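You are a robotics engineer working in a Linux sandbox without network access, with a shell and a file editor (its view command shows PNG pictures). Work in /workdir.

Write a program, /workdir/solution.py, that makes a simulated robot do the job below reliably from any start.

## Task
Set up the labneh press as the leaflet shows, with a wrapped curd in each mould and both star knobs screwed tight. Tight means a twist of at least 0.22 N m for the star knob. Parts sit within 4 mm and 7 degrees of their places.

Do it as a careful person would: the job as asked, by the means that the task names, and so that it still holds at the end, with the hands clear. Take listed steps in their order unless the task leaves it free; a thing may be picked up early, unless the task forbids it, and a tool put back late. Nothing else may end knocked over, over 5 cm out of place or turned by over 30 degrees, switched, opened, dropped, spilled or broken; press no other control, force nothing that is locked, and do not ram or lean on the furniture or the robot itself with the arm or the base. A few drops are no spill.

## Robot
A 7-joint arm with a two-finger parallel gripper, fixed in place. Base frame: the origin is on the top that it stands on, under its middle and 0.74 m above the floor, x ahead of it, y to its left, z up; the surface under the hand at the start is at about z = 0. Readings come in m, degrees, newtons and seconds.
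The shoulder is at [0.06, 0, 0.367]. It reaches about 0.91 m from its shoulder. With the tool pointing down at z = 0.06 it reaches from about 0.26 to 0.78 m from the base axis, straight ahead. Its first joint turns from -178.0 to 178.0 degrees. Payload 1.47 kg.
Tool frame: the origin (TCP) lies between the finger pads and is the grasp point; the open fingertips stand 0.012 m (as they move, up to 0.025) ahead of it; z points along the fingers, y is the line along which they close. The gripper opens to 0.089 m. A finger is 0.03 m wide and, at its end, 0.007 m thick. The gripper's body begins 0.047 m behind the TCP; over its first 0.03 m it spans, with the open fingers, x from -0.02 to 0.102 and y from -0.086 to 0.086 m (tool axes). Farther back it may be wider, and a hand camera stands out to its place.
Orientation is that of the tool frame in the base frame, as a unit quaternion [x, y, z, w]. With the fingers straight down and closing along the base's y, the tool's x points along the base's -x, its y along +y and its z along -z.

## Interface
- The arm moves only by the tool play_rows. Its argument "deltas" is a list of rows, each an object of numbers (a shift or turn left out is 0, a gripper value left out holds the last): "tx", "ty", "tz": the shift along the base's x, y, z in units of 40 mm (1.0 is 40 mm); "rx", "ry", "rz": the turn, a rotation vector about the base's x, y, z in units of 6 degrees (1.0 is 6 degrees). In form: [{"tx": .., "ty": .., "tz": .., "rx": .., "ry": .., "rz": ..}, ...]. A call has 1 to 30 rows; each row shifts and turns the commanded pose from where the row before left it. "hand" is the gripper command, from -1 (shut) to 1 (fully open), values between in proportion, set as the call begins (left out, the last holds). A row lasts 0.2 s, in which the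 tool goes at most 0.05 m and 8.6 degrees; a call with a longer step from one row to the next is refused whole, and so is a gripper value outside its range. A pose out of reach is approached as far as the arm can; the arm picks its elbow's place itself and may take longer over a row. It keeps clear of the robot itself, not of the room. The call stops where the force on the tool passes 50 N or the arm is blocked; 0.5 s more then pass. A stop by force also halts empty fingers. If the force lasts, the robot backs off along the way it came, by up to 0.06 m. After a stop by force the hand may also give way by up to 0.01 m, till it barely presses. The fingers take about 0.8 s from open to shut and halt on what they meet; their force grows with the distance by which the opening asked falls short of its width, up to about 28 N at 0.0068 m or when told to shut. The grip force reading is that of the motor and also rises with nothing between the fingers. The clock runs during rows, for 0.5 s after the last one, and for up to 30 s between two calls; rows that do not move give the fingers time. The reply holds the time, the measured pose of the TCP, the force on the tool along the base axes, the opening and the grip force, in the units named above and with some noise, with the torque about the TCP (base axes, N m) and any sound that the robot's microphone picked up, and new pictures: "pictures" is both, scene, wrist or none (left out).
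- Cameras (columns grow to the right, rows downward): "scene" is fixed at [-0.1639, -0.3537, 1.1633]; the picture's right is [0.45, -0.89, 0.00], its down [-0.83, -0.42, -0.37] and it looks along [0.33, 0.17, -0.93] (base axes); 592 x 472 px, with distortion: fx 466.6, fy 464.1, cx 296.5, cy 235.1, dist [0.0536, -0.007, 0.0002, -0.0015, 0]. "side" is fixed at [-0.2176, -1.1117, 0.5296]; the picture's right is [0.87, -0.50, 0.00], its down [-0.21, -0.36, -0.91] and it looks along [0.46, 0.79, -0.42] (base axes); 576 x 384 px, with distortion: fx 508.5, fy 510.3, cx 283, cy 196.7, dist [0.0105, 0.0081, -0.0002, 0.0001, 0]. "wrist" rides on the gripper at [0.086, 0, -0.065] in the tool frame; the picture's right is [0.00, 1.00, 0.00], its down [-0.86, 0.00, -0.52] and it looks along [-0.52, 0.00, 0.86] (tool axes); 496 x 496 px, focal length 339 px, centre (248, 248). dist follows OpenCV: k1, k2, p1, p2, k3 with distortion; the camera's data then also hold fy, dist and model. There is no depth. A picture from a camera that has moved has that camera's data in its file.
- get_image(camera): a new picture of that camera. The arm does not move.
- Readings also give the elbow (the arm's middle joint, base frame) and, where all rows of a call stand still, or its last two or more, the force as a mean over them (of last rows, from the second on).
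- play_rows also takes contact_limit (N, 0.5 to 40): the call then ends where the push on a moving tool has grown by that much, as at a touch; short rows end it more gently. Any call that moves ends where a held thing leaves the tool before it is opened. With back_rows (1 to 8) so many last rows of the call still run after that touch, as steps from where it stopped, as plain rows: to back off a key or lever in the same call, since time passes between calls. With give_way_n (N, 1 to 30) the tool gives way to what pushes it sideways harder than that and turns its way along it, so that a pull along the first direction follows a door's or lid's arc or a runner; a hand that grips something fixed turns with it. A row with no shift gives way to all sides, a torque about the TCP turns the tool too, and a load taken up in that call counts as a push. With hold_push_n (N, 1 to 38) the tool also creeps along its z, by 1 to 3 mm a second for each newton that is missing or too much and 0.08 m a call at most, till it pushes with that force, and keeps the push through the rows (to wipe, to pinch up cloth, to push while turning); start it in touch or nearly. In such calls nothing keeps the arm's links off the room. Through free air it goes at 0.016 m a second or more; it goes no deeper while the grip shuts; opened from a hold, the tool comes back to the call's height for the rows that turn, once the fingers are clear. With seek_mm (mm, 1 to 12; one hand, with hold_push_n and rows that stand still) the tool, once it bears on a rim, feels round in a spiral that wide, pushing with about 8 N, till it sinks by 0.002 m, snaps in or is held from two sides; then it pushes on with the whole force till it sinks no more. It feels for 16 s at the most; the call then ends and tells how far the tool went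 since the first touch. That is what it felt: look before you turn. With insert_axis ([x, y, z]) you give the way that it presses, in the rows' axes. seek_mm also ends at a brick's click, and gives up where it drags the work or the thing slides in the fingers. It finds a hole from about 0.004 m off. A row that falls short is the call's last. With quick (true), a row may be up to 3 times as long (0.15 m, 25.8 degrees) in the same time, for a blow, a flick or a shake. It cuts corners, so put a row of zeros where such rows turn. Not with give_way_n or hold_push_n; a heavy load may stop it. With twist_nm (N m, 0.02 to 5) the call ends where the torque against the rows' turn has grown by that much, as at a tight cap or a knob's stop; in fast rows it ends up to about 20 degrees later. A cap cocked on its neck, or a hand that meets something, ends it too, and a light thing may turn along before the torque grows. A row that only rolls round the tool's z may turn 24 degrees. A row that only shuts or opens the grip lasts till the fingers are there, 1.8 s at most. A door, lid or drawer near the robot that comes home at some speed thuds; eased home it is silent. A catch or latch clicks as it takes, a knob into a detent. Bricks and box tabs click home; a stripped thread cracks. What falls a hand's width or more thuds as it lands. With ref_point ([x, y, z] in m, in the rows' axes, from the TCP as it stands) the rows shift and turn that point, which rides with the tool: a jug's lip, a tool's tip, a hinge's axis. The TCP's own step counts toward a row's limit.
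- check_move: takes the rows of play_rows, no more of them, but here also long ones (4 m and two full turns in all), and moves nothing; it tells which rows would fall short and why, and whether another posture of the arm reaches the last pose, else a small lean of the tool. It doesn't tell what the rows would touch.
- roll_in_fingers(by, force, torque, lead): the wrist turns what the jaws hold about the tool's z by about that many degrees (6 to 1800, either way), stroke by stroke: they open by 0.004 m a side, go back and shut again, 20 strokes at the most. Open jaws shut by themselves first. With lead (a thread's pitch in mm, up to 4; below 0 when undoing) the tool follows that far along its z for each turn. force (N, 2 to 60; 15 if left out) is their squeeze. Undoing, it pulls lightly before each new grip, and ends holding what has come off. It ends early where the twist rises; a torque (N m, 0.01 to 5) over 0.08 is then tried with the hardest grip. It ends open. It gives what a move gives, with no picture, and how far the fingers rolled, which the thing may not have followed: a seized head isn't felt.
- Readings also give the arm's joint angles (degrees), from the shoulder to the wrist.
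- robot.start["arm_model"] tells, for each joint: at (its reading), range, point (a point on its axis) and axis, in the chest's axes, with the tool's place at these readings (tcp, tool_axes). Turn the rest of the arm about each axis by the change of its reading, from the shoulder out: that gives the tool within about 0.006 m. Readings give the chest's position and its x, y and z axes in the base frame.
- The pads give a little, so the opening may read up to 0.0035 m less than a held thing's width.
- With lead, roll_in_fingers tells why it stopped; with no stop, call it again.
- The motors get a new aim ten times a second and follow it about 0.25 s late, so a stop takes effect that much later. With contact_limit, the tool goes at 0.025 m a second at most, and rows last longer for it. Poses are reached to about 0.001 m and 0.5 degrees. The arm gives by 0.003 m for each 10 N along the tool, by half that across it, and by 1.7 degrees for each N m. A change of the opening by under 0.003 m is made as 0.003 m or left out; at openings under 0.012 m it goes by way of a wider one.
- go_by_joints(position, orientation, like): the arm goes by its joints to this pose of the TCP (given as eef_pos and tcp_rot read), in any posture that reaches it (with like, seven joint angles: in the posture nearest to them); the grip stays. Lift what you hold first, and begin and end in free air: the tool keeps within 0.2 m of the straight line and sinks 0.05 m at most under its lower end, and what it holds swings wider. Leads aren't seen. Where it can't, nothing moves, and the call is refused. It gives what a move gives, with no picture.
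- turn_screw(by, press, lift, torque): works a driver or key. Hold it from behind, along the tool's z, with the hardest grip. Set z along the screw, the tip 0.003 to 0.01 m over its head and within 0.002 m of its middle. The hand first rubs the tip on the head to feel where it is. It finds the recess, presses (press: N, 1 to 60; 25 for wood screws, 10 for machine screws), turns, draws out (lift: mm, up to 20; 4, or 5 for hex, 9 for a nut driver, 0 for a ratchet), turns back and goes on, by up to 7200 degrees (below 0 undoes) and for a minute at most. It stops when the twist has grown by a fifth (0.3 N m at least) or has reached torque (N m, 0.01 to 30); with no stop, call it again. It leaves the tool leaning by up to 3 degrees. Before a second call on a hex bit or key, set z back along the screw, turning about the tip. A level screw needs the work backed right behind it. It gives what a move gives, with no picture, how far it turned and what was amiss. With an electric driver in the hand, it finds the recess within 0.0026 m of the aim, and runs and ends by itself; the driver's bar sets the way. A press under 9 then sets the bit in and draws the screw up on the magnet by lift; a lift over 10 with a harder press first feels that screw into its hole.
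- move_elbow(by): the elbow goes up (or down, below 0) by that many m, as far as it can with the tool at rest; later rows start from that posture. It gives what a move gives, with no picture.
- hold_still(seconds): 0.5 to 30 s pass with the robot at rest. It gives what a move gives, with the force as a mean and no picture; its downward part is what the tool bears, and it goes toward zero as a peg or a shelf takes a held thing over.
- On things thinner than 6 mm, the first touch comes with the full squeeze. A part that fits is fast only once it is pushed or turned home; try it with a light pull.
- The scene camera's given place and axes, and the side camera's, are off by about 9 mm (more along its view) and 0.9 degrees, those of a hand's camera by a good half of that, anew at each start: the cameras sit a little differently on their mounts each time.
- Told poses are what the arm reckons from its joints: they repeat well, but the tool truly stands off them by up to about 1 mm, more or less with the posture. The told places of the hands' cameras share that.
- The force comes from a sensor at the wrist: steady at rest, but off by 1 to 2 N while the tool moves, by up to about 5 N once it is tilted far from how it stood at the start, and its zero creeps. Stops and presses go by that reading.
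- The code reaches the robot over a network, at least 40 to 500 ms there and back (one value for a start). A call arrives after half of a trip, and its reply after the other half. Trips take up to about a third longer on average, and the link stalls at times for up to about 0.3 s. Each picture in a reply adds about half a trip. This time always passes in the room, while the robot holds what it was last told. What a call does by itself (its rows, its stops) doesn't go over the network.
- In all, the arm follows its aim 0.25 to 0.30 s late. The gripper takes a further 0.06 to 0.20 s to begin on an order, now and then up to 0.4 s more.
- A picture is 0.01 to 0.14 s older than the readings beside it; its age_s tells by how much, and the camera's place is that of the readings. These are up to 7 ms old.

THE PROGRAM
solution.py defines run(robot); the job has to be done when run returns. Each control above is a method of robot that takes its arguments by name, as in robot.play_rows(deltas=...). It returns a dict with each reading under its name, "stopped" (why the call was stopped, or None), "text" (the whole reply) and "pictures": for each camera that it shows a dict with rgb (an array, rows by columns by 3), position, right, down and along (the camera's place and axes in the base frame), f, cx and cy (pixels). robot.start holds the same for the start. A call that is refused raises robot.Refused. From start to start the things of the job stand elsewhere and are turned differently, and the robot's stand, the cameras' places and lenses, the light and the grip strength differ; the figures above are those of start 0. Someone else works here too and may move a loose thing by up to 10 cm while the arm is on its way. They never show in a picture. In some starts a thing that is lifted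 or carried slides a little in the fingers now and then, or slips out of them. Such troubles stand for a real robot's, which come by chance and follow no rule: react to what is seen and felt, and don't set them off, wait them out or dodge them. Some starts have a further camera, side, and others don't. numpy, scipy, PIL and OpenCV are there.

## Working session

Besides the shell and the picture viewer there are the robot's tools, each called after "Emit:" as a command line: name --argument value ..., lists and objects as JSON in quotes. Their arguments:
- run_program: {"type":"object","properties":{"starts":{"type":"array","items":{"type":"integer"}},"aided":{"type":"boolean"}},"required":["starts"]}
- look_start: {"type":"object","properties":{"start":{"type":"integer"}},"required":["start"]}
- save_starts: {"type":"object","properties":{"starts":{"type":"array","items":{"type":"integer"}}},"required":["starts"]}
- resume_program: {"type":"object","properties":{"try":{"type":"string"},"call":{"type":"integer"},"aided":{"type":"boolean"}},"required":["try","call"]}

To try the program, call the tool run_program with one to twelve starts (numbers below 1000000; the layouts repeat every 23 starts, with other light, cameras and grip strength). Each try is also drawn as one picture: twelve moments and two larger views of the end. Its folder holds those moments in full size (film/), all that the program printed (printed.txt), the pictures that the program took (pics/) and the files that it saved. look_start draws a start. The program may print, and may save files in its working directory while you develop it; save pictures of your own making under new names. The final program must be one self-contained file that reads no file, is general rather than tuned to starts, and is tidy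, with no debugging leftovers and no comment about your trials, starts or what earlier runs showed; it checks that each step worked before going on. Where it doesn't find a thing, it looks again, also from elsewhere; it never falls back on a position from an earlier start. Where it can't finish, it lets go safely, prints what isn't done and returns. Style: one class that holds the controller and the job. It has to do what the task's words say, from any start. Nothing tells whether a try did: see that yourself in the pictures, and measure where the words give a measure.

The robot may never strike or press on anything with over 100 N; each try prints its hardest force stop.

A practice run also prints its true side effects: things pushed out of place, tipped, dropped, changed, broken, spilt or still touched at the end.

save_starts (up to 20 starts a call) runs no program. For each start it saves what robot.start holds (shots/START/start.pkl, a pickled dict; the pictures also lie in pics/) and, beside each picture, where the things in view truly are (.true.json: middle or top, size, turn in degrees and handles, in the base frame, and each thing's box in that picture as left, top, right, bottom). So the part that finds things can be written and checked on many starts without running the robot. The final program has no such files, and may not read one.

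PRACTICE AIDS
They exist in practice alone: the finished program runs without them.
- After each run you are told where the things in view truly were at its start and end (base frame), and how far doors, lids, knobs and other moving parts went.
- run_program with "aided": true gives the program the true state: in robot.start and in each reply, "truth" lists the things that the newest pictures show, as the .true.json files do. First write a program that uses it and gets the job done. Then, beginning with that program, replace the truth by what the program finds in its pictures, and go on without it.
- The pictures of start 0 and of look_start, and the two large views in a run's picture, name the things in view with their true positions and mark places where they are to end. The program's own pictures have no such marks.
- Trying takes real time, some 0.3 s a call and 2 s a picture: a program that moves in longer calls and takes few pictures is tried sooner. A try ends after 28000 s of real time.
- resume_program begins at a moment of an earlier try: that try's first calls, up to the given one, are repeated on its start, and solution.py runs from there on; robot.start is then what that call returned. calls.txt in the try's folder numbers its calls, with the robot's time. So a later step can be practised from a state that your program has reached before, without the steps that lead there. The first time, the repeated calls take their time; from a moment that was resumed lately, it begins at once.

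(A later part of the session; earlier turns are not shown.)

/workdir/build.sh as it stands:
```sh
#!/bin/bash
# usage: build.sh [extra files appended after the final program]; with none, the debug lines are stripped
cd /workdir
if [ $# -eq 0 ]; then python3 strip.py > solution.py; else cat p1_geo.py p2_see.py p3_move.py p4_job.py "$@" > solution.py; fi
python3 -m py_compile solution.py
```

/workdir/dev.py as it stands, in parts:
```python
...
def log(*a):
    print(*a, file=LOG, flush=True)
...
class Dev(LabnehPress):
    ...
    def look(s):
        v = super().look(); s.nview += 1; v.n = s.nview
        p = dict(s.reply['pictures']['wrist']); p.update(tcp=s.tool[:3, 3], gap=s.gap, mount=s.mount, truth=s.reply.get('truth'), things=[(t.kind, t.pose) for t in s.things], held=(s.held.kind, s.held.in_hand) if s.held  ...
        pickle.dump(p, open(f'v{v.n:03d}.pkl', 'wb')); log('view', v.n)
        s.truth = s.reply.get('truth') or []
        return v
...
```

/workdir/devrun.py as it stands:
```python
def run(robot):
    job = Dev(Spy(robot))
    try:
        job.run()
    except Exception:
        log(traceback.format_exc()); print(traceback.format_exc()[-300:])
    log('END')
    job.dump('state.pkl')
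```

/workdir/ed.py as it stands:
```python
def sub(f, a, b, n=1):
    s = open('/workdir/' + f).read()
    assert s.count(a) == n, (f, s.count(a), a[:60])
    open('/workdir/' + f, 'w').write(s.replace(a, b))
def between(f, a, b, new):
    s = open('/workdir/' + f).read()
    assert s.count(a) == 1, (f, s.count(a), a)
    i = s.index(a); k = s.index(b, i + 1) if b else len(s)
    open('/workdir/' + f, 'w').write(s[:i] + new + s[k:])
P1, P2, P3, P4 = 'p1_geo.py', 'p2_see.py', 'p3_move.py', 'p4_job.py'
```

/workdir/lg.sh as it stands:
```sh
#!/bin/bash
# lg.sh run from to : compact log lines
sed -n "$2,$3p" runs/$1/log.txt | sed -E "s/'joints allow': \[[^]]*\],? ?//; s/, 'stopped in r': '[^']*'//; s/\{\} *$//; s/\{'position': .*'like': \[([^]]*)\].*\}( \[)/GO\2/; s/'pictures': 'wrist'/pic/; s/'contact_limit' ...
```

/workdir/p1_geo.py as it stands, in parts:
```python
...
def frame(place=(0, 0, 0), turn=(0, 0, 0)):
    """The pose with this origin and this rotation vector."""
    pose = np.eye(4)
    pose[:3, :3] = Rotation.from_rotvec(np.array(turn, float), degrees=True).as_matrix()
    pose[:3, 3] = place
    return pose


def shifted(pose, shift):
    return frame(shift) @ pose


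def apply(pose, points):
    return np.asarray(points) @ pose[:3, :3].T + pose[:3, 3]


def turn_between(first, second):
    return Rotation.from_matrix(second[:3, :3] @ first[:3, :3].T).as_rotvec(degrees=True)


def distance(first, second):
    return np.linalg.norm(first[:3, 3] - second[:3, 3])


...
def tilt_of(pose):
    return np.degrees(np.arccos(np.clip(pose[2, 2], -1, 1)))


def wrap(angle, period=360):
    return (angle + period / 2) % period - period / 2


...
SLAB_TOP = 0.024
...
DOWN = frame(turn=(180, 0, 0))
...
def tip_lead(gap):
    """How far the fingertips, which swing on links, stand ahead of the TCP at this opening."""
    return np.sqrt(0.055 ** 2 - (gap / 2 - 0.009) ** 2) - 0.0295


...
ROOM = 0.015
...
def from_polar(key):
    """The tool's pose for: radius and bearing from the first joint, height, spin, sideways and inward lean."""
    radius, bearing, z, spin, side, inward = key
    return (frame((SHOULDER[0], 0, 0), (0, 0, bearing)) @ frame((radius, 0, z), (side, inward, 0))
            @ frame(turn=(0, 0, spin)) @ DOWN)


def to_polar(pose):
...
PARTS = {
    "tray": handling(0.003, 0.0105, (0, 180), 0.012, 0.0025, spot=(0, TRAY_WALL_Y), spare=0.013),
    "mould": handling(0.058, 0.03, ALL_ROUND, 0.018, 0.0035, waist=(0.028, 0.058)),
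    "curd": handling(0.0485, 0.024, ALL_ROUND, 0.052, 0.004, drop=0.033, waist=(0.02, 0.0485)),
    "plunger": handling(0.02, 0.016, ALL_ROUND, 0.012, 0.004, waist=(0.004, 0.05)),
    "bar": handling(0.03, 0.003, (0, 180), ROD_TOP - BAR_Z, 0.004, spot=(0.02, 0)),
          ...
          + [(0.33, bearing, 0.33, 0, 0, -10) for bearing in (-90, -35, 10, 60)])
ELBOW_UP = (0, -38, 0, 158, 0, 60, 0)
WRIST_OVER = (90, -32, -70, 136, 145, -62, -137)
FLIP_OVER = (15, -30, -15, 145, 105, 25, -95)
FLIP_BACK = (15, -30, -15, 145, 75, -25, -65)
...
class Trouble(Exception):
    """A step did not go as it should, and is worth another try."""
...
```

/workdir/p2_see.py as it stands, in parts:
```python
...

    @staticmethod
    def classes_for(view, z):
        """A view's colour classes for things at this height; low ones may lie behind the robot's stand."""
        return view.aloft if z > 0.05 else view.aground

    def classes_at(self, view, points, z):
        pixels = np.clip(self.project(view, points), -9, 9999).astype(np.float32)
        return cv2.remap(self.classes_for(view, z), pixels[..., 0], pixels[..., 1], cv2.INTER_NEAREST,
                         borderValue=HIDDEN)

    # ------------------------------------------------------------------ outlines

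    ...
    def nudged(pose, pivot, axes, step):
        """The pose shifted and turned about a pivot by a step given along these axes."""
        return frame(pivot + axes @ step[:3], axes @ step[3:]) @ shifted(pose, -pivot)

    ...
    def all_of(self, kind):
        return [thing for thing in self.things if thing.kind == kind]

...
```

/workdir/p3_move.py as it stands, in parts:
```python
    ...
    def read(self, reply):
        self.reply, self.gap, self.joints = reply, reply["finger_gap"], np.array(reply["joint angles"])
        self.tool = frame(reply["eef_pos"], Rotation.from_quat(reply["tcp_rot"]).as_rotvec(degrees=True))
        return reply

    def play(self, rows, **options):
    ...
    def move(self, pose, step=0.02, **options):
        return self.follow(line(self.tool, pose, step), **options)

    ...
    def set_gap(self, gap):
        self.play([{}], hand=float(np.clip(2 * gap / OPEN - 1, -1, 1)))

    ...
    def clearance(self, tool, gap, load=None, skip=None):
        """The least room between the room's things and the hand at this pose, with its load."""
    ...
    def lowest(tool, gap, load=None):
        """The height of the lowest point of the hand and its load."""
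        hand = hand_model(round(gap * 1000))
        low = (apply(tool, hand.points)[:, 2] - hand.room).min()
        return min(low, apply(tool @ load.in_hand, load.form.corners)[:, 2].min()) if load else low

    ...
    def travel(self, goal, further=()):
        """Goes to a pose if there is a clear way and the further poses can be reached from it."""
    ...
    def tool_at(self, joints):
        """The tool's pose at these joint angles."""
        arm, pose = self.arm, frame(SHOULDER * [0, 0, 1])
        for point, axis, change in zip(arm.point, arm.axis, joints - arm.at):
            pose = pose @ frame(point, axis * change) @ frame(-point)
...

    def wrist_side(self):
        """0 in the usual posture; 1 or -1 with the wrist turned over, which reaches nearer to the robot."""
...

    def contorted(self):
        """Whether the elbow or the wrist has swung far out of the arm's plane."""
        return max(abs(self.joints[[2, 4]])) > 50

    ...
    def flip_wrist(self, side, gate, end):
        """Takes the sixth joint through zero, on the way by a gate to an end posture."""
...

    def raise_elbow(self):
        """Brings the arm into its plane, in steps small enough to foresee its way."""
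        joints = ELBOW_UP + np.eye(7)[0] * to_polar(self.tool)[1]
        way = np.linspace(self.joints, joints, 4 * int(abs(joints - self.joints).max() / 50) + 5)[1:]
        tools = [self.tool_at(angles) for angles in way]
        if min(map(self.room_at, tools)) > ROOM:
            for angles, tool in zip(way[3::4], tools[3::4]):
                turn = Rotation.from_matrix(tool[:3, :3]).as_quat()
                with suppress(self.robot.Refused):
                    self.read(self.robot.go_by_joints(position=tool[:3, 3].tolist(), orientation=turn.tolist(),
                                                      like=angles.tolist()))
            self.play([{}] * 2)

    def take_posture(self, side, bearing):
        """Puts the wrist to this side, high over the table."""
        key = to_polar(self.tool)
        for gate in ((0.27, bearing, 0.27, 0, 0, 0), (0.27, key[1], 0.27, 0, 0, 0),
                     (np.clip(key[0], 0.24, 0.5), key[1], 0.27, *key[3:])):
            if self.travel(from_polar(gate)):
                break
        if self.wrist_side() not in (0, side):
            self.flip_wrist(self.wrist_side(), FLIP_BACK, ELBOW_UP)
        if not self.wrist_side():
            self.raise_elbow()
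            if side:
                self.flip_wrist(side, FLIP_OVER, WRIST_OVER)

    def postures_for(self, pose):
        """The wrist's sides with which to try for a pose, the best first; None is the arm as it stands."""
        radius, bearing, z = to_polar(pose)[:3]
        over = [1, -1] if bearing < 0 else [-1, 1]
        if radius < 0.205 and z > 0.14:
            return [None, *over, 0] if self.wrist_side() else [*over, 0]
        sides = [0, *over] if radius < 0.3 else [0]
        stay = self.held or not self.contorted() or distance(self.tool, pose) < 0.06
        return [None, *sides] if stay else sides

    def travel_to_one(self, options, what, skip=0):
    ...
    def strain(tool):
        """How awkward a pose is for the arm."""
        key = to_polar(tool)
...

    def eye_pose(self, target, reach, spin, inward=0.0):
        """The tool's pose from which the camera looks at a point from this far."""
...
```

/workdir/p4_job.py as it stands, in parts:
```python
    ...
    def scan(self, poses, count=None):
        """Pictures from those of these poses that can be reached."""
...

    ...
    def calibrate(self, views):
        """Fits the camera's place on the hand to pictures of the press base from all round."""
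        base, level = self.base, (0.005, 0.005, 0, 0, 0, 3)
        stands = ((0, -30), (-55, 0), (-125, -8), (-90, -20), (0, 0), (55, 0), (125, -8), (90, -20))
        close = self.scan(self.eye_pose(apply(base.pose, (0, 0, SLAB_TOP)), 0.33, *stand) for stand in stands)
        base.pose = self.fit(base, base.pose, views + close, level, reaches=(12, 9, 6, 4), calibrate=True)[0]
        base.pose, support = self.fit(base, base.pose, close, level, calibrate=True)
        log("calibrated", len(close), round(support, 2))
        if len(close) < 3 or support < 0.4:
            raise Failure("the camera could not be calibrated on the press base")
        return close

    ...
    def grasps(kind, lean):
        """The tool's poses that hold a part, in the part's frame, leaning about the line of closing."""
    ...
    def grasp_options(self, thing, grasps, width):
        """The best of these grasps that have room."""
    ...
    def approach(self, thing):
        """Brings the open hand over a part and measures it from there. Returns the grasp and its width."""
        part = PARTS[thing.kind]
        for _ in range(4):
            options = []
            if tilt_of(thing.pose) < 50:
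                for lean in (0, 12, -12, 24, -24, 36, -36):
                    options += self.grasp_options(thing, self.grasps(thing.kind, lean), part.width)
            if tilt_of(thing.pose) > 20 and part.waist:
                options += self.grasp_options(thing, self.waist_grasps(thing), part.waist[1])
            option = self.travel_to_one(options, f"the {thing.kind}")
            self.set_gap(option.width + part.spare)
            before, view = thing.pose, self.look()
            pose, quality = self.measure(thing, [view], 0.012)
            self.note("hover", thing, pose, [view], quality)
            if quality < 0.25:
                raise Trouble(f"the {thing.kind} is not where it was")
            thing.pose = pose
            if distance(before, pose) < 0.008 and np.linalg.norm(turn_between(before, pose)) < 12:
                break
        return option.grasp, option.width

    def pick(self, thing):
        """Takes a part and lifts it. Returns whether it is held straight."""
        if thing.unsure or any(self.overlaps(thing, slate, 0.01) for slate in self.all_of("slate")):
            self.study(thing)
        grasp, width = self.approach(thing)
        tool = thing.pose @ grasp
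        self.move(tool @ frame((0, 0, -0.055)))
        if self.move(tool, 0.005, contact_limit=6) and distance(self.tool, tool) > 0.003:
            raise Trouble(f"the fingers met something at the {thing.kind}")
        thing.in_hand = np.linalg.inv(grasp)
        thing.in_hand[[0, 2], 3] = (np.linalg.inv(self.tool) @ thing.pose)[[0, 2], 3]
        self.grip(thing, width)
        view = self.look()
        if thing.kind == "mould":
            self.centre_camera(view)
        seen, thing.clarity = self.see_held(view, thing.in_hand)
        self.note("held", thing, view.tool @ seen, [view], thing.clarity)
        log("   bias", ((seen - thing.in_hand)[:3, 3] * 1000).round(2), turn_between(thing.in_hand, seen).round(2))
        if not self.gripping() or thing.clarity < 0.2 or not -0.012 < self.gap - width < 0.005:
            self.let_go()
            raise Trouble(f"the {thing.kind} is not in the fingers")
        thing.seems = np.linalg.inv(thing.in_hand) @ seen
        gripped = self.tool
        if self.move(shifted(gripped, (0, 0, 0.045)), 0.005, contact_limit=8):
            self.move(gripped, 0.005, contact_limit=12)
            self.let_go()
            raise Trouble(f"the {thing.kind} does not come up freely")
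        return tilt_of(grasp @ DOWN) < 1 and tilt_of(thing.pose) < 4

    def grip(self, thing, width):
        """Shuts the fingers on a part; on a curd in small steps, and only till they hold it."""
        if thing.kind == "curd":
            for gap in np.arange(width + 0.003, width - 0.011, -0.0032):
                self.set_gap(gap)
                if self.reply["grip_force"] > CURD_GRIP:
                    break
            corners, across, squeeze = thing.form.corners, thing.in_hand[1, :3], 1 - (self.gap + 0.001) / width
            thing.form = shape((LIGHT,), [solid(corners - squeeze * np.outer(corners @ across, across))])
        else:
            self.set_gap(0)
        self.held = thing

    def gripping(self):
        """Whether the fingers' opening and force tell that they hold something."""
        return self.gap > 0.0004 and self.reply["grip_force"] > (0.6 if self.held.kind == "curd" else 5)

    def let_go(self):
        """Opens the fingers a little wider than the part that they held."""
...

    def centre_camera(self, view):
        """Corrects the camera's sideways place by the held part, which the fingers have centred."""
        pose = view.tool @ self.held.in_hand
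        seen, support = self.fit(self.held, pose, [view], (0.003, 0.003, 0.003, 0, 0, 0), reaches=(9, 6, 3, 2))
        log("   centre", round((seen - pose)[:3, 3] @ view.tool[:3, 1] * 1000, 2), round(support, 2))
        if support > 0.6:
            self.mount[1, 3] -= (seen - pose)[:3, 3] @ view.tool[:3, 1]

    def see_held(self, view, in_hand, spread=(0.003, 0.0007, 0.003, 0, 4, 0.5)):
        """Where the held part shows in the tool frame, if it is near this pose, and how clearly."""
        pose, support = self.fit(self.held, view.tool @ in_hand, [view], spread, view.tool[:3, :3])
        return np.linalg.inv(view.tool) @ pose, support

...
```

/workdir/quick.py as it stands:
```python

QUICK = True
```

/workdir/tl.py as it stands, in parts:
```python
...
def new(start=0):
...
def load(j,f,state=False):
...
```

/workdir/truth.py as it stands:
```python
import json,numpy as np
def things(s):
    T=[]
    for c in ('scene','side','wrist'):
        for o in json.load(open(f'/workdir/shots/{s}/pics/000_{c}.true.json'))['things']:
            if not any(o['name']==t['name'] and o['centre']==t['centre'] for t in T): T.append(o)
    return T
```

View /workdir/runs/025_start35/rec334.jpg

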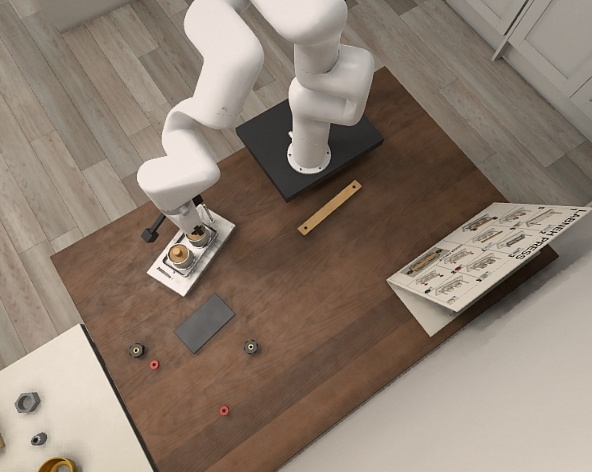

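```bash
cd /workdir && cat > /tmp/a.py <<'E'
import sys; sys.path.insert(0,'/workdir')
from tl import *
import tl
import __main__
for k in dir(tl):
    if not k.startswith('__'): setattr(__main__,k,getattr(tl,k))
j=new(35); j.__dict__.update(pickle.load(open('/workdir/runs/025_start35/state333.pkl','rb')))
bar=j.all_of('bar')[0]
for lean in (0,12,-12,24,-24,36,-36):
    for g in j.grasps('bar',lean):
        t=bar.pose@g
        print(lean,to_polar(t).round(2),round(j.strain(t),2),round(j.lowest(t,.03),4),[round(j.clearance(p,.05,skip=bar),4) for p in (t,t@frame((0,0,-.06)))])
E
python3 /tmp/a.py; cat > /tmp/lay.py <<'E'
import sys; sys.path.insert(0,'/workdir')
from truth import things
import numpy as np
for s in range(23):
    T=things(s)
    o=[]
    for t in T:
        c=t['centre']; r=np.hypot(c[0]-.06,c[1])
        if r<.24 : o.append(f"{t['name'][:14]} ({c[0]:.3f},{c[1]:.3f}) r{r:.2f} y{t['yaw']}")
    print(s,o)
E
python3 /tmp/lay.py
```

```text
0 [ 0.14  1.03  0.03 97.13  0.   -0.  ] 1.08 0.003 [np.float64(-0.0128), np.float64(0.0052)]
0 [  0.15 -14.28   0.03 -67.56  -0.     0.  ] 0.75 0.003 [np.float64(-0.0099), np.float64(0.0153)]
12 [ 0.14  1.09  0.03 97.07 11.91  1.48] 2.28 0.003 [np.float64(-0.0113), np.float64(0.0104)]
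12 [  0.15 -14.33   0.03 -67.51 -11.09  -4.59] 1.95 0.003 [np.float64(-0.0116), np.float64(0.005)]
-12 [  0.14   0.98   0.03  97.19 -11.91  -1.5 ] 2.28 0.003 [np.float64(-0.0153), np.float64(0.005)]
-12 [  0.15 -14.23   0.03 -67.61  11.1    4.57] 1.95 0.003 [np.float64(-0.0078), np.float64(0.018)]
24 [ 0.14  0.96  0.03 97.2  23.81  3.01] 3.48 0.003 [np.float64(-0.0104), np.float64(0.0132)]
24 [  0.15 -14.21   0.03 -67.62 -22.19  -9.14] 3.15 0.003 [np.float64(-0.0142), np.float64(0.005)]
-24 [  0.14   1.11   0.03  97.05 -23.82  -2.95] 3.48 0.003 [np.float64(-0.0156), np.float64(0.0048)]
-24 [  0.15 -14.35   0.03 -67.49  22.17   9.19] 3.15 0.003 [np.float64(-0.0063), np.float64(0.0158)]
36 [ 0.14 -1.35  0.03 99.51 35.51  5.95] 4.71 0.003 [np.float64(-0.0093), np.float64(0.0084)]
36 [  0.15 -12.17   0.03 -69.67 -33.76 -12.51] 4.37 0.003 [np.float64(-0.0156), np.float64(0.0003)]
-36 [  0.14   3.44   0.03  94.72 -35.88  -2.96] 4.65 0.003 [np.float64(-0.0156), np.float64(-0.0027)]
-36 [  0.15 -16.33   0.03 -65.51  32.76  14.92] 4.33 0.003 [np.float64(-0.0039), np.float64(0.0114)]
0 ['wooden plunger (0.183,-0.192) r0.23 y58.0', 'cheese mould (0.210,0.003) r0.15 y-119.0']
1 ['press base (0.187,-0.199) r0.24 y-96.0', 'whey tray (0.214,0.090) r0.18 y-93.0']
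2 []
3 ['press base (0.231,0.098) r0.20 y-68.0', 'star knob (0.007,-0.194) r0.20 y-91.0']
4 ['wooden plunger (0.204,-0.145) r0.20 y103.0', 'cheese mould (0.214,0.085) r0.18 y-18.0']
5 ['press bar (0.253,0.120) r0.23 y-92.0', 'cheese mould (0.179,0.055) r0.13 y113.0']
6 ['thrust collar (0.201,-0.038) r0.15 y-175.0', 'star knob (0.199,0.087) r0.16 y85.0']
7 ['thrust collar (0.057,-0.224) r0.22 y52.0']
8 ['wooden plunger (0.260,-0.116) r0.23 y68.0', 'wooden plunger (0.209,0.082) r0.17 y-72.0']
9 ['press base (0.244,0.150) r0.24 y-63.0', 'star knob (0.188,-0.079) r0.15 y152.0']
10 ['press base (0.115,-0.225) r0.23 y13.0', 'whey tray (0.240,-0.013) r0.18 y-128.0']
11 ['wrapped curd (0.169,0.056) r0.12 y93.0', 'wrapped curd (0.162,-0.099) r0.14 y-9.0', 'thrust collar (0.102,-0.158) r0.16 y-163.0']
12 ['press bar (0.203,-0.017) r0.14 y-82.0', 'cheese mould (0.219,0.166) r0.23 y85.0']
13 []
14 ['wrapped curd (0.214,0.050) r0.16 y2.0', 'thrust collar (0.173,-0.106) r0.15 y-1.0', 'star knob (0.122,-0.146) r0.16 y-147.0', 'star knob (0.020,-0.224) r0.23 y-2.0']
15 ['whey tray (0.197,-0.139) r0.20 y21.0', 'cheese mould (0.199,0.155) r0.21 y-52.0']
16 ['press base (0.107,-0.191) r0.20 y2.0', 'whey tray (0.263,-0.009) r0.20 y179.0']
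17 ['whey tray (0.203,0.108) r0.18 y-82.0']
18 ['cheese mould (0.223,0.147) r0.22 y-97.0']
19 ['whey tray (0.258,0.036) r0.20 y6.0']
20 ['whey tray (0.185,-0.073) r0.14 y-101.0', 'wooden plunger (0.241,0.105) r0.21 y-172.0']
21 ['wrapped curd (0.229,-0.166) r0.24 y-170.0', 'cheese mould (0.167,0.009) r0.11 y-81.0']
22 ['press bar (0.248,0.093) r0.21 y-115.0', 'cheese mould (0.175,-0.097) r0.15 y-79.0']
```

```bash
cd /workdir
grep -n '====\|TROUBLE' runs/025_start44/log.txt; a=$(grep -n '==== install mould' runs/025_start44/log.txt | head -1| cut -d: -f1); b=$(grep -n '==== install curd' runs/025_start44/log.txt | head -1| cut -d: -f1);  ./lg.sh 025_start44 $a $b 200 | grep -v '^view\|pic}\|check row' | head -130
```

```text
69:==== install tray state 54
109:==== install mould state 76
158:TROUBLE the place for the mould is out of reach
215:==== install mould state 160
278:TROUBLE the mould does not come up freely
313:TROUBLE the mould is not where it was
421:==== install curd state 329
458:==== install curd state 351
520:==== install plunger state 391
534:TROUBLE the plunger has slipped from the fingers
596:==== install plunger state 446
638:==== install bar state 470
653:TROUBLE the bar has slipped from the fingers
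695:TROUBLE the bar has slipped from the fingers
754:==== install collar state 558
791:==== install collar state 581
849:==== install knob state 616
907:==== install knob state 654
==== install mould state 76
 #78 t158 play28 [0.3277 0.251 0.1305] F [-0.3 -0.1 -0.4] g 0.0148 0.2 q [-28 14 67 149 -28 29 21] 
 #79 t159 play5 [0.3047 0.2786 0.1119] F [0.0 0.0 0.0] g 0.0148 0.0 q [-14 18 57 148 -36 27 30] 
 #80 t161 play1 {hand 0.75} [0.3047 0.2786 0.1118] F [0.1 -0.3 -0.3] g 0.078 0.1 q [-14 18 57 148 -36 27 30] 
hover mould [0.3047 0.2771 0. ] yaw -0.0 tilt 0.0 q 0.90 err [-0.3 -0.9 0. ] true tilt 0 yaw -53.0
 #82 t163 play4 [0.3053 0.2765 0.1065] F [-0.3 -0.3 -0.2] g 0.078 0.2 q [-13 19 56 148 -38 26 30] 
 #83 t166 play14 {cl: 6} [0.3045 0.2776 0.0515] F [-0.2 -0.1 0.0] g 0.078 0.1 q [2 29 37 144 -55 22 44] 
 #84 t168 play1 {hand -1.0} [0.3045 0.2776 0.0517] F [-0.1 -0.2 0.0] g 0.0572 27.9 q [2 29 37 144 -55 22 44] 
 centre -0.32 0.7
held mould [0.3046 0.2773 0.0007] yaw 0.1 tilt 0.3 q 0.92 err [ 0.5 -1.6 0.7] true tilt 0 yaw -53.0
 bias [ 0.09 0.03 -0.52] [-0. 0.43 -0.01]
 #86 t172 play13 {cl: 8} [0.304 0.2777 0.0967] F [-0.1 -0.1 -1.1] g 0.0572 27.7 q [-8 21 51 147 -40 26 33] 
 #88 t182 play28 [0.2192 -0.3025 0.2264] F [-0.2 -0.1 -0.5] g 0.0572 28.1 q [-166 54 108 147 -56 69 8] 
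 #89 t184 play13 [0.0376 -0.3346 0.2058] F [0.0 -0.1 -0.7] g 0.0572 27.5 q [-176 118 114 145 -88 126 13] {'out of reach': 'row 7 (row 7: joint 1 2 at its end (1 is at the shoulder); short by 0' }
 #90 t184 play8 [0.0378 -0.3347 0.2043] F [-0.1 0.1 -0.6] g 0.0572 27.7 q [-176 118 114 146 -88 126 13] {'out of reach': 'row 1 (row 1: joint 1 2 at its end (1 is at the shoulder); short by 0' }
 #101 t189 play10 [0.0411 -0.2698 0.2702] F [0.0 -0.3 -0.5] g 0.0572 27.7 q [-175 114 128 150 -68 129 68] 
TROUBLE the place for the mould is out of reach
 truth [([0.042 -0.27 0.247] 1) ([0.167 0.009 0.028] 0)] tool [ 0.0411 -0.2698 0.2702]
 #123 t196 play4 [0.0412 -0.2698 0.2702] F [0.1 -0.4 -0.3] g 0.0572 27.6 q [-175 114 128 150 -68 129 68] 
 #124 t198 play8 {cl: 12} [0.0414 -0.2696 0.2897] F [-0.3 0.1 -0.9] g 0.0572 27.8 q [-174 111 131 147 -64 129 69] 
 supports 0.88 0.92 0.92
held mould [ 0.0417 -0.2693 0.2381] yaw -139.2 tilt 0.6 q 0.92 err [-0.4 0.5 -0.9] true tilt 1 yaw 167.0
 slide [ 0.07 -0.06 -0.05] [-0. 0.05 0.01]
 #127 t207 play18 [0.3729 -0.3236 0.0923] F [0.1 0.0 -0.3] g 0.0572 27.9 q [-122 98 89 126 -97 94 49] 
 #128 t211 play20 {cl: 4} [0.3722 -0.3246 0.0513] F [-0.1 -0.2 0.1] g 0.0572 27.3 q [-122 96 82 125 -100 87 49] {'stopped': 'stopped in row 17: the force on the tool changed by as much as was ask'}
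 #129 t212 play1 {hand 0.57} [0.3727 -0.3235 0.0513] F [0.2 -0.3 -0.5] g 0.0704 0.1 q [-122 96 82 125 -100 87 49] 
 #130 t214 play7 [0.3727 -0.324 0.1118] F [0.0 0.0 -0.2] g 0.0704 0.1 q [-122 92 90 126 -92 91 49] 
 #132 t217 play10 [0.2467 -0.194 0.2693] F [0.2 -0.3 -0.4] g 0.0704 0.0 q [-145 91 122 153 -61 105 57] 
 #134 t219 play8 [0.3491 -0.301 0.1925] F [-0.5 -0.2 1.2] g 0.0704 0.1 q [-146 99 94 156 -114 82 55] 
 #137 t225 play18 [0.3483 -0.3725 0.1867] F [0.1 -0.4 0.0] g 0.0704 0.1 q [-123 95 102 121 -88 103 113] 
 #140 t231 play24 [0.4228 -0.3026 0.1861] F [-0.2 -0.3 -0.4] g 0.0704 0.0 q [-110 95 102 120 -88 103 -15] 
study mould [ 0.3723 -0.3247 0. ] yaw -90.1 tilt 0.0 q 0.83 err [-0.7 -0.7 0. ] true tilt 0 yaw -144.0
 #143 t239 play14 [0.2474 -0.1942 0.2697] F [0.1 -0.3 -0.4] g 0.0704 0.0 q [-142 95 123 152 -62 109 59] 
 #145 t242 play10 [0.372 -0.3251 0.1119] F [-0.2 -0.4 0.0] g 0.0704 0.0 q [-122 97 92 126 -95 96 49] 
 #146 t243 play1 {hand 0.75} [0.3721 -0.325 0.1119] F [-0.2 0.0 -0.1] g 0.0784 0.1 q [-122 97 92 126 -95 96 49] 
hover mould [ 0.3723 -0.3244 0. ] yaw -90.1 tilt 0.0 q 0.93 err [-0.7 -0.4 0. ] true tilt 0 yaw -144.0
 #148 t245 play4 [0.3725 -0.3244 0.107] F [-0.1 -0.2 0.0] g 0.0784 0.0 q [-122 98 91 126 -95 95 49] 
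 #149 t249 play15 {cl: 6} [0.3725 -0.3244 0.052] F [0.0 0.0 -0.2] g 0.0784 0.1 q [-122 97 82 125 -100 88 49] 
 #150 t251 play1 {hand -1.0} [0.3727 -0.3246 0.0523] F [0.0 -0.2 0.1] g 0.0572 27.8 q [-122 97 83 124 -100 88 49] 
 centre 0.03 0.95
held mould [ 0.3721 -0.3243 0.0006] yaw -90.1 tilt 0.5 q 0.94 err [-0.6 -0.4 0.6] true tilt 0 yaw -144.0
 bias [-0. 0.01 -0.27] [ 0. -0.08 -0.01]
 #152 t255 play13 {cl: 8} [0.3725 -0.3248 0.0966] F [0.1 -0.4 -0.8] g 0.0572 27.9 q [-122 94 88 126 -94 91 49] 
 #154 t263 play23 [0.0371 -0.3335 0.1183] F [0.2 -0.5 -0.8] g 0.0572 27.2 q [-109 2 15 157 -1 21 -45] 
 supports 0.91 0.87 0.87
held mould [ 0.0369 -0.3331 0.0662] yaw -93.4 tilt 0.2 q 0.87 err [-1.1 0.9 0.2] true tilt 0 yaw -147.0
 slide [-0.27 -0.04 0.17] [ 0. -0.06 -0.01]
host tray [ 0.0745 -0.3362 0.0241] yaw -3.3 tilt 0.0 q 0.86 err [-0.5 -0.2 0.1] true tilt 0 yaw -3.0
 host change [-0.27 -0.51 0.09] 0.86
 #156 t266 play4 [0.0368 -0.3339 0.102] F [-0.2 0.0 -0.5] g 0.0572 27.5 q [-109 6 14 157 -4 18 -42] 
 #157 t268 play13 {cl: 5} [0.0363 -0.3343 0.0805] F [0.0 -0.3 0.0] g 0.0572 27.4 q [-111 12 14 156 -13 13 -36] {'stopped': 'stopped in row 9: the force on the tool changed by as much as was aske'}
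 contact [-0.39 -0.08 0.38]
 stepped [-0.39 -0.08 0.38] 0.5
 #158 t269 play1 {hand 0.57} [0.0363 -0.3342 0.0804] F [-0.1 -0.4 -0.2] g 0.0704 0.1 q [-111 12 14 156 -13 13 -36] 
 #159 t271 play6 [0.0364 -0.3344 0.1284] F [0.2 -0.1 -0.3] g 0.0704 0.1 q [-114 0 20 157 0 23 -46] 
placed mould [ 0.0358 -0.3338 0.0281] yaw -93.3 tilt 0.0 q 0.73 err [-1.2 0.2 0.1] true tilt 0 yaw -147.0
 placed change [-0.73 0.18 0. ]
==== install mould state 160
 #161 t273 play1 {hand 1.0} [0.0364 -0.3343 0.1283] F [-0.1 -0.2 -0.4] g 0.0888 0.1 q [-114 0 20 157 0 23 -46] 
 #163 t280 play28 [0.4787 0.0353 0.2835] F [-0.3 -0.2 -0.1] g 0.0888 0.2 q [-45 -28 51 148 39 34 -48] 
 #164 t285 play22 [0.1436 0.478 0.4002] F [-0.2 0.3 -2.3] g 0.0888 0.0 q [25 -33 50 138 48 35 -34] 
 #167 t290 play14 [0.4577 0.2779 0.4] F [-0.8 0.4 -1.1] g 0.0888 0.0 q [-7 -27 40 139 36 30 -26] 
 #170 t294 play14 [0.5374 -0.0841 0.4005] F [-1.3 0.2 0.5] g 0.0888 0.1 q [-38 -24 28 140 23 26 -17] 
 #173 t299 play14 [0.3386 -0.3976 0.4004] F [-0.6 -0.3 1.5] g 0.0888 0.1 q [-67 -22 12 141 10 24 -8] 
 #176 t303 play14 [-0.0241 -0.4772 0.4005] F [0.0 -0.1 0.9] g 0.0888 0.1 q [-96 -21 -4 141 -3 24 2] 
 #179 t307 play9 [0.0601 -0.3303 0.33] F [-0.1 -0.2 0.1] g 0.0888 0.1 q [-92 -36 2 151 1 55 -1] 
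 #182 t311 play13 [0.3299 -0.1887 0.3301] F [0.1 -0.2 0.2] g 0.0888 0.1 q [-58 -39 20 151 16 57 -13] 
 #185 t315 play11 [0.385 0.0566 0.3301] F [-0.2 0.2 0.1] g 0.0888 0.1 q [-16 -39 23 150 18 58 -15] 
 #188 t319 play12 [0.2251 0.2857 0.3304] F [-0.2 0.1 -0.7] g 0.0888 0.1 q [17 -46 37 150 32 63 -27] 
candidate mould [0.1669 0.0085 0. ] yaw -0.0 tilt 0.0 q 0.66 err [-0.1 -0.5 0. ] true tilt 0 yaw -81.0
 #195 t330 play16 [0.2484 0.0143 0.1748] F [0.4 -0.4 -0.4] g 0.0888 0.0 q [-17 -39 27 174 20 54 -15] 
 #198 t343 play11 [0.2613 -0.0199 0.1629] F [0.3 -0.2 -1.0] g 0.0888 0.1 q [-36 -22 37 164 12 55 22] 
 #201 t349 play20 [0.2588 0.0497 0.1628] F [0.1 0.0 -1.0] g 0.0888 0.1 q [-20 -21 35 163 17 55 -46] 
study mould [0.1672 0.0086 0. ] yaw 0.0 tilt 0.0 q 0.52 err [ 0.2 -0.4 -0. ] true tilt 0 yaw -81.0
 #206 t357 play16 [0.1904 0.009 0.1109] F [0.3 -0.1 -1.5] g 0.0888 0.0 q [-27 -18 36 175 18 46 -10] 
 #207 t358 play1 {hand 0.75} [0.1904 0.009 0.1109] F [0.2 -0.3 -1.3] g 0.078 0.0 q [-27 -18 36 175 18 46 -10] 
hover mould [0.1665 0.0085 0. ] yaw 0.0 tilt 0.0 q 0.37 err [-0.5 -0.5 0. ] true tilt 0 yaw -81.0
 #209 t360 play4 [0.1875 0.0085 0.107] F [0.4 0.1 -1.3] g 0.078 0.0 q [-27 -17 36 176 18 44 -10] 
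 #210 t364 play15 {cl: 6} [0.1657 0.0089 0.0553] F [0.2 0.1 -1.1] g 0.078 0.0 q [-31 4 31 178 -4 22 4] 
 #211 t366 play1 {hand -1.0} [0.1658 0.0088 0.0554] F [0.3 -0.1 -0.7] g 0.0572 27.8 q [-31 4 31 178 -4 22 4] 
 centre -0.1 0.76
held mould [0.1664 0.0091 0.0003] yaw -0.1 tilt 0.2 q 0.73 err [-0.6 -0.1 0.3] true tilt 0 yaw -81.0
 bias [-0.34 0.01 -0.11] [-0. -0.12 0.13]
 #213 t367 play12 {cl: 8} [0.1656 0.0089 0.0561] F [0.4 0.0 -1.6] g 0.0572 27.2 q [-31 3 31 178 -3 22 4] {'stopped': "stopped in row 2: the arm was blocked (arm near the robot's body); the" 'stops so 
 #214 t369 play4 {cl: 12} [0.1657 0.0088 0.0553] F [0.4 -0.1 -1.4] g 0.0572 27.5 q [-31 4 31 178 -4 22 5] {'stops so far': 1}
 #215 t370 play1 {hand 0.57} [0.1657 0.0088 0.0553] F [0.4 0.0 -1.2] g 0.0704 0.0 q [-31 4 31 178 -4 22 5] {'stops so far': 1}
TROUBLE the mould does not come up freely
 truth [([0.037 -0.334 0.056] 0) ([0.167 0.009 0.028] 0)] tool [0.1657 0.0088 0.0553]
 #217 t371 play20 {cl: 12} [0.1655 0.0088 0.0556] F [0.3 -0.1 -1.2] g 0.0704 0.0 q [-31 4 31 178 -4 22 4] {'stopped': "stopped in row 2: the arm was blocked (arm near the robot's body); the" 'stops so
 #218 t372 play1 {hand 1.0} [0.1656 0.0088 0.0556] F [0.1 0.1 -1.1] g 0.0888 0.1 q [-31 4 31 178 -4 22 4] {'stops so far': 2}
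 #220 t384 play22 [0.2098 -0.0882 0.2435] F [0.0 0.0 -0.5] g 0.0888 0.0 q [-20 -69 -12 176 -12 72 45] {'stops so far': 2}
 #223 t392 play28 [0.1962 0.1107 0.2437] F [0.1 0.0 -0.1] g 0.0888 0.0 q [45 -68 -7 176 -7 71 -30] {'stops so far': 2}
 #226 t397 play17 [0.3125 0.0188 0.2225] F [0.1 0.3 -0.8] g 0.0888 0.0 q [19 -27 -15 159 -8 58 6] {'stops so far': 2}
candidate mould [0.1668 0.0091 0. ] yaw -0.0 tilt 0.0 q 0.65 err [-0.2 0.1 0. ] true tilt 0 yaw -81.0
 #233 t404 play7 [0.248 0.0157 0.1743] F [0.2 0.4 -0.9] g 0.0888 0.2 q [17 -37 -16 174 -12 52 9] {'stops so far': 2}
 #236 t417 play11 [0.2617 -0.0181 0.1634] F [0.2 0.2 -1.2] g 0.0888 0.0 q [9 -18 -12 164 -8 54 38] {'stops so far': 2}
 #239 t422 play20 [0.2577 0.0508 0.1621] F [0.1 -0.1 -1.1] g 0.0888 0.0 q [23 -18 -11 164 -1 53 -31] {'stops so far': 2}
study mould [0.1675 0.0091 0. ] yaw -0.2 tilt 0.0 q 0.54 err [0.5 0.1 0. ] true tilt 0 yaw -81.0
 #244 t431 play17 [0.1903 0.0092 0.1109] F [0.3 0.0 -1.4] g 0.0888 0.1 q [16 -16 -17 176 -6 44 6] {'stops so far': 2}
 #245 t432 play1 {hand 0.75} [0.1903 0.0091 0.1108] F [0.2 -0.1 -1.5] g 0.078 0.1 q [16 -16 -17 176 -6 44 6] {'stops so far': 2}
hover mould [ 0.1552 -0.0053 -0. ] yaw -0.2 tilt 0.0 q 0.04 err [-48.8 44.7 -0. ] true tilt 0 yaw -80.0
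TROUBLE the mould is not where it was
 truth [([0.037 -0.334 0.056] 0) ([0.204 -0.05 0.028] 0)] tool [0.1904 0.0092 0.1109]
 #248 t435 play7 {cl: 12} [0.1902 0.0087 0.131] F [-0.3 -0.1 -1.3] g 0.078 0.0 q [15 -23 -16 176 -7 51 7] {'stops so far': 2}
 #249 t436 play1 {hand 1.0} [0.1903 0.0088 0.1309] F [0.0 -0.1 -1.8] g 0.0888 0.1 q [15 -23 -16 175 -7 51 7] {'stops so far': 2}
 #251 t447 play22 [0.2113 -0.0873 0.2442] F [0.0 0.1 -0.6] g 0.0888 0.2 q [-17 -70 -14 176 -14 73 47] {'stops so far': 2}
 #254 t454 play28 [0.1964 0.1112 0.2439] F [0.2 0.0 -0.4] g 0.0888 0.1 q [49 -67 -11 176 -10 72 -27] {'stops so far': 2}
 #257 t459 play17 [0.3135 0.0208 0.2223] F [0.2 0.3 -0.6] g 0.0888 0.0 q [25 -28 -21 159 -11 58 9] {'stops so far': 2}
candidate mould [ 0.2035 -0.0498 0. ] yaw 0.0 tilt 0.0 q 0.64 err [-0.5 0.2 0. ] true tilt 0 yaw -80.0
 #260 t468 play20 [0.204 -0.1044 0.1867] F [0.1 0.2 -0.3] g 0.0888 0.1 q [-10 -66 -40 181 -40 66 80] {'stops so far': 2}
 #263 t476 play28 [0.2388 -0.0085 0.1864] F [0.1 0.2 0.0] g 0.0888 0.0 q [30 -72 -48 180 -48 72 -21] {'stops so far': 2}
 #266 t481 play18 [0.2799 -0.0771 0.1748] F [0.3 0.0 -0.8] g 0.0888 0.1 q [33 -39 -58 164 -38 58 29] {'stops so far': 2}
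study mould [ 0.2038 -0.0503 0. ] yaw 0.2 tilt 0.0 q 0.79 err [-0.2 -0.3 -0. ] true tilt 0 yaw -80.0
 #269 t487 play7 [0.3141 -0.089 0.2699] F [0.0 0.1 -0.3] g 0.0888 0.1 q [28 -52 -44 157 -35 69 31] {'stops so far': 2}
 #270 t488 go_b0 GO [0.3172 -0.0905 0.2792] F [0.0 0.1 -0.3] g 0.0888 0.1 q [-19 -38 0 158 0 60 0] {'stops so far': 2}
 #271 t489 play2 [0.3172 -0.0905 0.2795] F [-0.1 0.1 -0.4] g 0.0888 0.1 q [-19 -38 0 158 0 60 0] {'stops so far': 2}
 #284 t498 play28 [0.3121 -0.0725 0.1131] F [0.2 -0.2 -0.2] g 0.0888 0.0 q [-28 -4 16 163 -14 30 151] {'stops so far': 2}
 #285 t501 play6 [0.2136 -0.0443 0.1132] F [0.3 -0.1 -0.4] g 0.0888 0.0 q [12 -28 -34 181 -40 38 168] {'stops so far': 2}
 #286 t502 play1 {hand 0.75} [0.2137 -0.0444 0.1132] F [0.3 0.0 -0.4] g 0.078 0.2 q [12 -28 -34 181 -40 38 168] {'stops so far': 2}
hover mould [ 0.2042 -0.0499 0. ] yaw 0.2 tilt 0.0 q 0.66 err [0.2 0.1 0. ] true tilt 0 yaw -80.0
 #288 t504 play4 [0.2135 -0.0442 0.1079] F [0.1 0.1 0.1] g 0.078 0.1 q [12 -25 -34 181 -41 36 168] {'stops so far': 2}
 #289 t507 play14 {cl: 6} [0.2055 -0.0492 0.0634] F [0.3 -0.1 0.0] g 0.078 0.0 q [10 -1 -34 179 -50 14 175] {'out of reach': 'row 10 (row 10: joint 4 7 at its end (1 is at the shoulder); short by' 'st
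 #290 t509 play1 {hand -1.0} [0.2055 -0.0492 0.0637] F [0.3 -0.3 -0.1] g 0.058 27.5 q [10 -1 -34 179 -50 14 175] {'stops so far': 2}
 centre 0.1 0.85
held mould [ 0.2039 -0.05 0.0011] yaw 0.4 tilt 0.2 q 0.85 err [-0. -0. 1.1] true tilt 0 yaw -80.0
 bias [ 0.66 0.01 -0.63] [-0. 0.11 -0.1 ]
 #292 t512 play13 {cl: 8} [0.2049 -0.049 0.0917] F [0.0 -0.1 -0.5] g 0.058 28.1 q [16 -19 -42 181 -49 30 172] {'out of reach': "row 7 (row 7: the arm would meet the robot's body; short by 0.003 m an" 
 supports 0.87 0.93 0.93
held mould [ 0.2037 -0.0497 0.0282] yaw 0.4 tilt 0.2 q 0.93 err [-0.2 0.3 0.2] true tilt 0 yaw -80.0
 slide [-0.01 0. 0.12] [-0. 0.04 -0.11]
```

```bash
cd /workdir && mkdir -p old/c6 && cp p?_*.py old/c6/ && cat > /tmp/e1.py <<'E'
import sys; sys.path.insert(0,'/workdir')
from ed import *
between(P3, "    def raise_elbow(self):", "    def postures_for(self", '''    def raise_elbow(self):
        """Brings the arm into its plane, in steps small enough to foresee its way; stretched, it passes higher."""
        joints = ELBOW_UP + np.eye(7)[0] * to_polar(self.tool)[1]
        shares = np.linspace(0, 1, 4 * int(abs(joints - self.joints).max() / 50) + 5)[1:, None]
        for stretch in (0, 15, 30, 45):
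            way = self.joints + (joints - self.joints) * shares - np.eye(7)[3] * stretch * np.sin(np.pi * shares)
            tools = [self.tool_at(angles) for angles in way]
            if min(map(self.room_at, tools)) > 2 * ROOM:
                break
        else:
            return
        for angles, tool in zip(way[3::4], tools[3::4]):
            turn = Rotation.from_matrix(tool[:3, :3]).as_quat()
            with suppress(self.robot.Refused):
                self.read(self.robot.go_by_joints(position=tool[:3, 3].tolist(), orientation=turn.tolist(),
                                                  like=angles.tolist()))
        self.play([{}] * 2)

    def take_posture(self, side, bearing):
        """Puts the wrist to this side, high over the table. A long swing begins with the elbow up."""
        if not self.wrist_side() and abs(bearing - to_polar(self.tool)[1]) > SWING:
            self.take_posture(0, to_polar(self.tool)[1])
        key = to_polar(self.tool)
        for gate in ((0.27, bearing, 0.27, 0, 0, 0), (0.27, key[1], 0.27, 0, 0, 0),
                     (np.clip(key[0], 0.24, 0.5), key[1], 0.27, *key[3:])):
            if self.travel(from_polar(gate)):
                break
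        if self.wrist_side() not in (0, side):
            self.flip_wrist(self.wrist_side(), FLIP_BACK, ELBOW_UP)
        if not self.wrist_side():
            self.raise_elbow()
            if side:
                self.flip_wrist(side, FLIP_OVER, WRIST_OVER)

''')
sub(P3, '''        stay = self.held or not self.contorted() or distance(self.tool, pose) < 0.06
        return [None, *sides] if stay else sides
''', '''        easy = not self.contorted() and abs(bearing - to_polar(self.tool)[1]) < SWING
        return [None, *sides] if easy or distance(self.tool, pose) < 0.06 else sides
''')
sub(P1, "ELBOW_UP = (0,", "SWING = 70\nELBOW_UP = (0,")
sub(P4, '''        stands = ((0, -30), (-55, 0), (-125, -8), (-90, -20), (0, 0), (55, 0), (125, -8), (90, -20))
        close = self.scan(self.eye_pose(apply(base.pose, (0, 0, SLAB_TOP)), 0.33, *stand) for stand in stands)
''', '''        stands = ((0, -30), (-55, 0), (-125, -8), (-90, -20), (0, 0), (55, 0), (125, -8), (90, -20),
                  (100, 25), (50, 20), (0, 20), (-50, 20), (-100, 25), (-130, 35), (130, 35))
        middle = apply(base.pose, (0, 0, SLAB_TOP))
        poses = [self.eye_pose(middle, 0.33, *stand) for stand in stands]
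        close = self.scan((pose for pose in poses if to_polar(pose)[0] > 0.24), 8)
''')
between(P4, "    @staticmethod\n    def grasps(kind, lean):", "    @staticmethod\n    def waist_grasps", '''    @staticmethod
    def grasps(kind, lean, cant=0):
        """The tool's poses that hold a part, in its frame, leaning about the line of closing and canted across it."""
        part = PARTS[kind]
        heel = 0.011 * np.clip(lean / 24, -1, 1)
        tip = part.tip + np.sin(np.radians(np.abs([lean, cant]))) @ (0.015 - abs(heel), part.width / 2 + 0.01)
        return [frame(turn=(0, 0, yaw)) @ frame((part.spot[0], y, tip)) @ DOWN @ frame(turn=(cant, lean, 0))
                @ frame((heel, 0, -tip_lead(part.width)))
                for yaw, y in product(part.yaws, {part.spot[1], -part.spot[1]})]

''')
sub(P4, '''            if tilt_of(thing.pose) > 20 and part.waist:
''', '''            if thing.kind == "bar":
                for cant in (12, -12, 20, -20):
                    options += self.grasp_options(thing, self.grasps("bar", 0, cant), part.width)
            if tilt_of(thing.pose) > 20 and part.waist:
''')
between(P4, "        self.grip(thing, width)\n", "        seen, thing.clarity", '''        self.grip(thing, width)
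        view, straight = self.look(), tilt_of(grasp @ DOWN) < 1 and tilt_of(thing.pose) < 4
        if straight and thing.kind in ("tray", "mould", "bar"):
            self.trim_camera(view)
''')
between(P4, "        gripped = self.tool\n", "    def grip(self", '''        gripped, way = self.tool, -self.tool[:3, 2] if thing.pose[2, 3] < 0.02 else np.eye(3)[2]
        if self.move(shifted(gripped, 0.045 * way), 0.005, contact_limit=8):
            self.move(gripped, 0.005, contact_limit=12)
            self.let_go()
            raise Trouble(f"the {thing.kind} does not come up freely")
        return straight

''')
sub(P4, '''        else:
            self.set_gap(0)
        self.held = thing
''', '''        else:
            self.set_gap(0)
        if thing.kind == "bar":  # canted fingers turn it square to their pads
            cant = wrap(np.degrees(np.arctan2(*thing.in_hand[[2, 1], 1])), 180)
            middle = apply(thing.in_hand, (0, 0, thing.form.height / 2))
            thing.in_hand = self.nudged(thing.in_hand, middle, np.eye(3), np.array([0, 0, 0, -cant, 0, 0]))
        self.held = thing
''')
between(P4, "    def centre_camera(self, view):", "    def see_held(", '''    def trim_camera(self, view):
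        """Corrects the camera's place by the held part: the fingers centre a round one and square a long one."""
        thing, turn = self.held, 2 * bool(self.held.form.period)
        seen, support = self.see_held(view, thing.in_hand, (0.003, 0.003, 0.003, 0, turn, turn), (9, 6, 3, 2))
        log("   centre", round((seen - thing.in_hand)[1, 3] * 1000, 2), turn_between(thing.in_hand, seen).round(2), round(support, 2))
        if support > 0.6 and turn:
            self.mount = frame(turn=turn_between(seen, thing.in_hand) * [0, 0, 1]) @ self.mount
        elif support > 0.6:
            self.mount[1, 3] -= (seen - thing.in_hand)[1, 3]

''')
sub(P4, '''    def see_held(self, view, in_hand, spread=(0.003, 0.0007, 0.003, 0, 4, 0.5)):''',
 '''    def see_held(self, view, in_hand, spread=(0.003, 0.0007, 0.003, 0, 4, 0.5), reaches=(4, 3, 2, 2)):''')
sub(P4, "[view], spread, view.tool[:3, :3])\n        return np.linalg.inv(view.tool) @ pose, support", "[view], spread, view.tool[:3, :3], (), reaches)\n        return np.linalg.inv(view.tool) @ pose, support")
E
python3 /tmp/e1.py && grep -h '^held tray\|^held bar' runs/025_*/log.txt | awk '{for(i=1;i<=NF;i++) if($i=="q") printf "%s %s; ", $2, $(i+1)}'; echo; sed -i 's/^for lean in.*/for lean,cant in ((0,12),(0,-12),(0,20),(0,-20)):/; s/j.grasps(.bar.,lean)/j.grasps("bar",lean,cant)/' /tmp/a.py; python3 /tmp/a.py; python3 - <<'E'
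import pickle,glob
print({tuple(pickle.load(open(f,'rb'))['chest position']) for f in glob.glob('/workdir/shots/*/start.pkl')})
E
```

```text
tray 0.89; tray 0.77; bar 0.68; bar 0.79; bar 0.72; bar 0.81; bar 0.77; bar 0.84; bar 0.74; bar 0.78; bar 0.84; bar 0.87; bar 0.77; bar 0.80; bar 0.80; bar 0.81; bar 0.83; tray 0.79; tray 0.84; bar 0.82; bar 0.79; bar 0.78; bar 0.80; bar 0.75; tray 0.78; tray 0.81; bar 0.90; bar 0.86; bar 0.89; bar 0.89; tray 0.65; tray 0.59; tray 0.79; tray 0.85; tray 0.74; bar 0.96; bar 0.87; tray 0.80; tray 0.79; bar 0.85; bar 0.86; tray 0.87; tray 0.66; tray 0.66; bar 0.81; bar 0.82; bar 0.83; bar 0.82; 
0 [ 0.15  1.29  0.03 96.87 -1.44 11.91] 2.28 0.0036 [np.float64(0.0057), np.float64(0.0318)]
0 [  0.15 -15.07   0.03 -66.77   4.73 -11.03] 1.94 0.0036 [np.float64(-0.0148), np.float64(-0.0238)]
0 [  0.13   0.76   0.03  97.4    1.55 -11.9 ] 2.28 0.0036 [np.float64(-0.0317), np.float64(-0.0439)]
0 [  0.16 -13.54   0.03 -68.3   -4.44  11.15] 1.96 0.0036 [np.float64(0.009), np.float64(0.0356)]
0 [ 0.15  1.45  0.04 96.72 -2.34 19.86] 3.07 0.004 [np.float64(0.0173), np.float64(0.0463)]
0 [  0.14 -15.6    0.04 -66.24   8.06 -18.3 ] 2.74 0.004 [np.float64(-0.0431), np.float64(-0.0487)]
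0 [  0.13   0.57   0.04  97.59   2.64 -19.82] 3.08 0.004 [np.float64(-0.0628), np.float64(-0.0629)]
0 [  0.16 -13.09   0.04 -68.75  -7.25  18.64] 2.76 0.004 [np.float64(0.023), 0.05]
{(0.0, 0.0001, 0.367), (-0.0, -0.0001, 0.3668), (0.0001, 0.0002, 0.3671), (-0.0, -0.0002, 0.367), (-0.0002, 0.0001, 0.3669), (0.0001, -0.0001, 0.367), (-0.0, -0.0, 0.3671), (0.0, 0.0001, 0.3669), (0.0002, -0.0001, 0.3668), (-0.0002, -0.0002, 0.3673), (-0.0001, -0.0001, 0.3672), (0.0001, -0.0, 0.3673), (0.0, -0.0002, 0.3669), (0.0003, 0.0001, 0.3671), (-0.0001, -0.0, 0.367), (0.0, -0.0001, 0.3671), (0.0001, -0.0001, 0.3669), (0.0002, -0.0, 0.3671), (0.0002, 0.0001, 0.3669), (0.0, 0.0, 0.367), (-0.0001, 0.0002, 0.3671), (-0.0002, -0.0001, 0.367), (-0.0001, -0.0, 0.3669), (0.0001, 0.0001, 0.367), (0.0, -0.0001, 0.367), (0.0001, -0.0001, 0.3668), (0.0002, -0.0, 0.367), (-0.0001, -0.0001, 0.367), (0.0001, -0.0, 0.3671), (-0.0, -0.0, 0.3669), (0.0002, -0.0002, 0.3668), (0.0001, 0.0002, 0.3668), (0.0, -0.0003, 0.3672), (-0.0001, 0.0002, 0.367), (-0.0, 0.0001, 0.3671), (0.0001, 0.0001, 0.3669), (0.0002, -0.0001, 0.367), (0.0001, -0.0001, 0.3671), (0.0, -0.0001, 0.3669), (0.0, -0.0002, 0.3671), (0.0002, 0.0, 0.3669), (-0.0001, -0.0001, 0.3669), (0.0001, -0.0, 0.367), (0.0, 0.0, 0.3668), (-0.0001, -0.0002, 0.367), (-0.0001, 0.0001, 0.3671)}
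```

```bash
cd /workdir && sed -i 's/if support > 0.6 and turn:/if support > 0.5 and turn:/; s/elif support > 0.6:/elif support > 0.5:/' p4_job.py && ./build.sh quick.py dev.py devrun.py && nproc
```

```text
2
```

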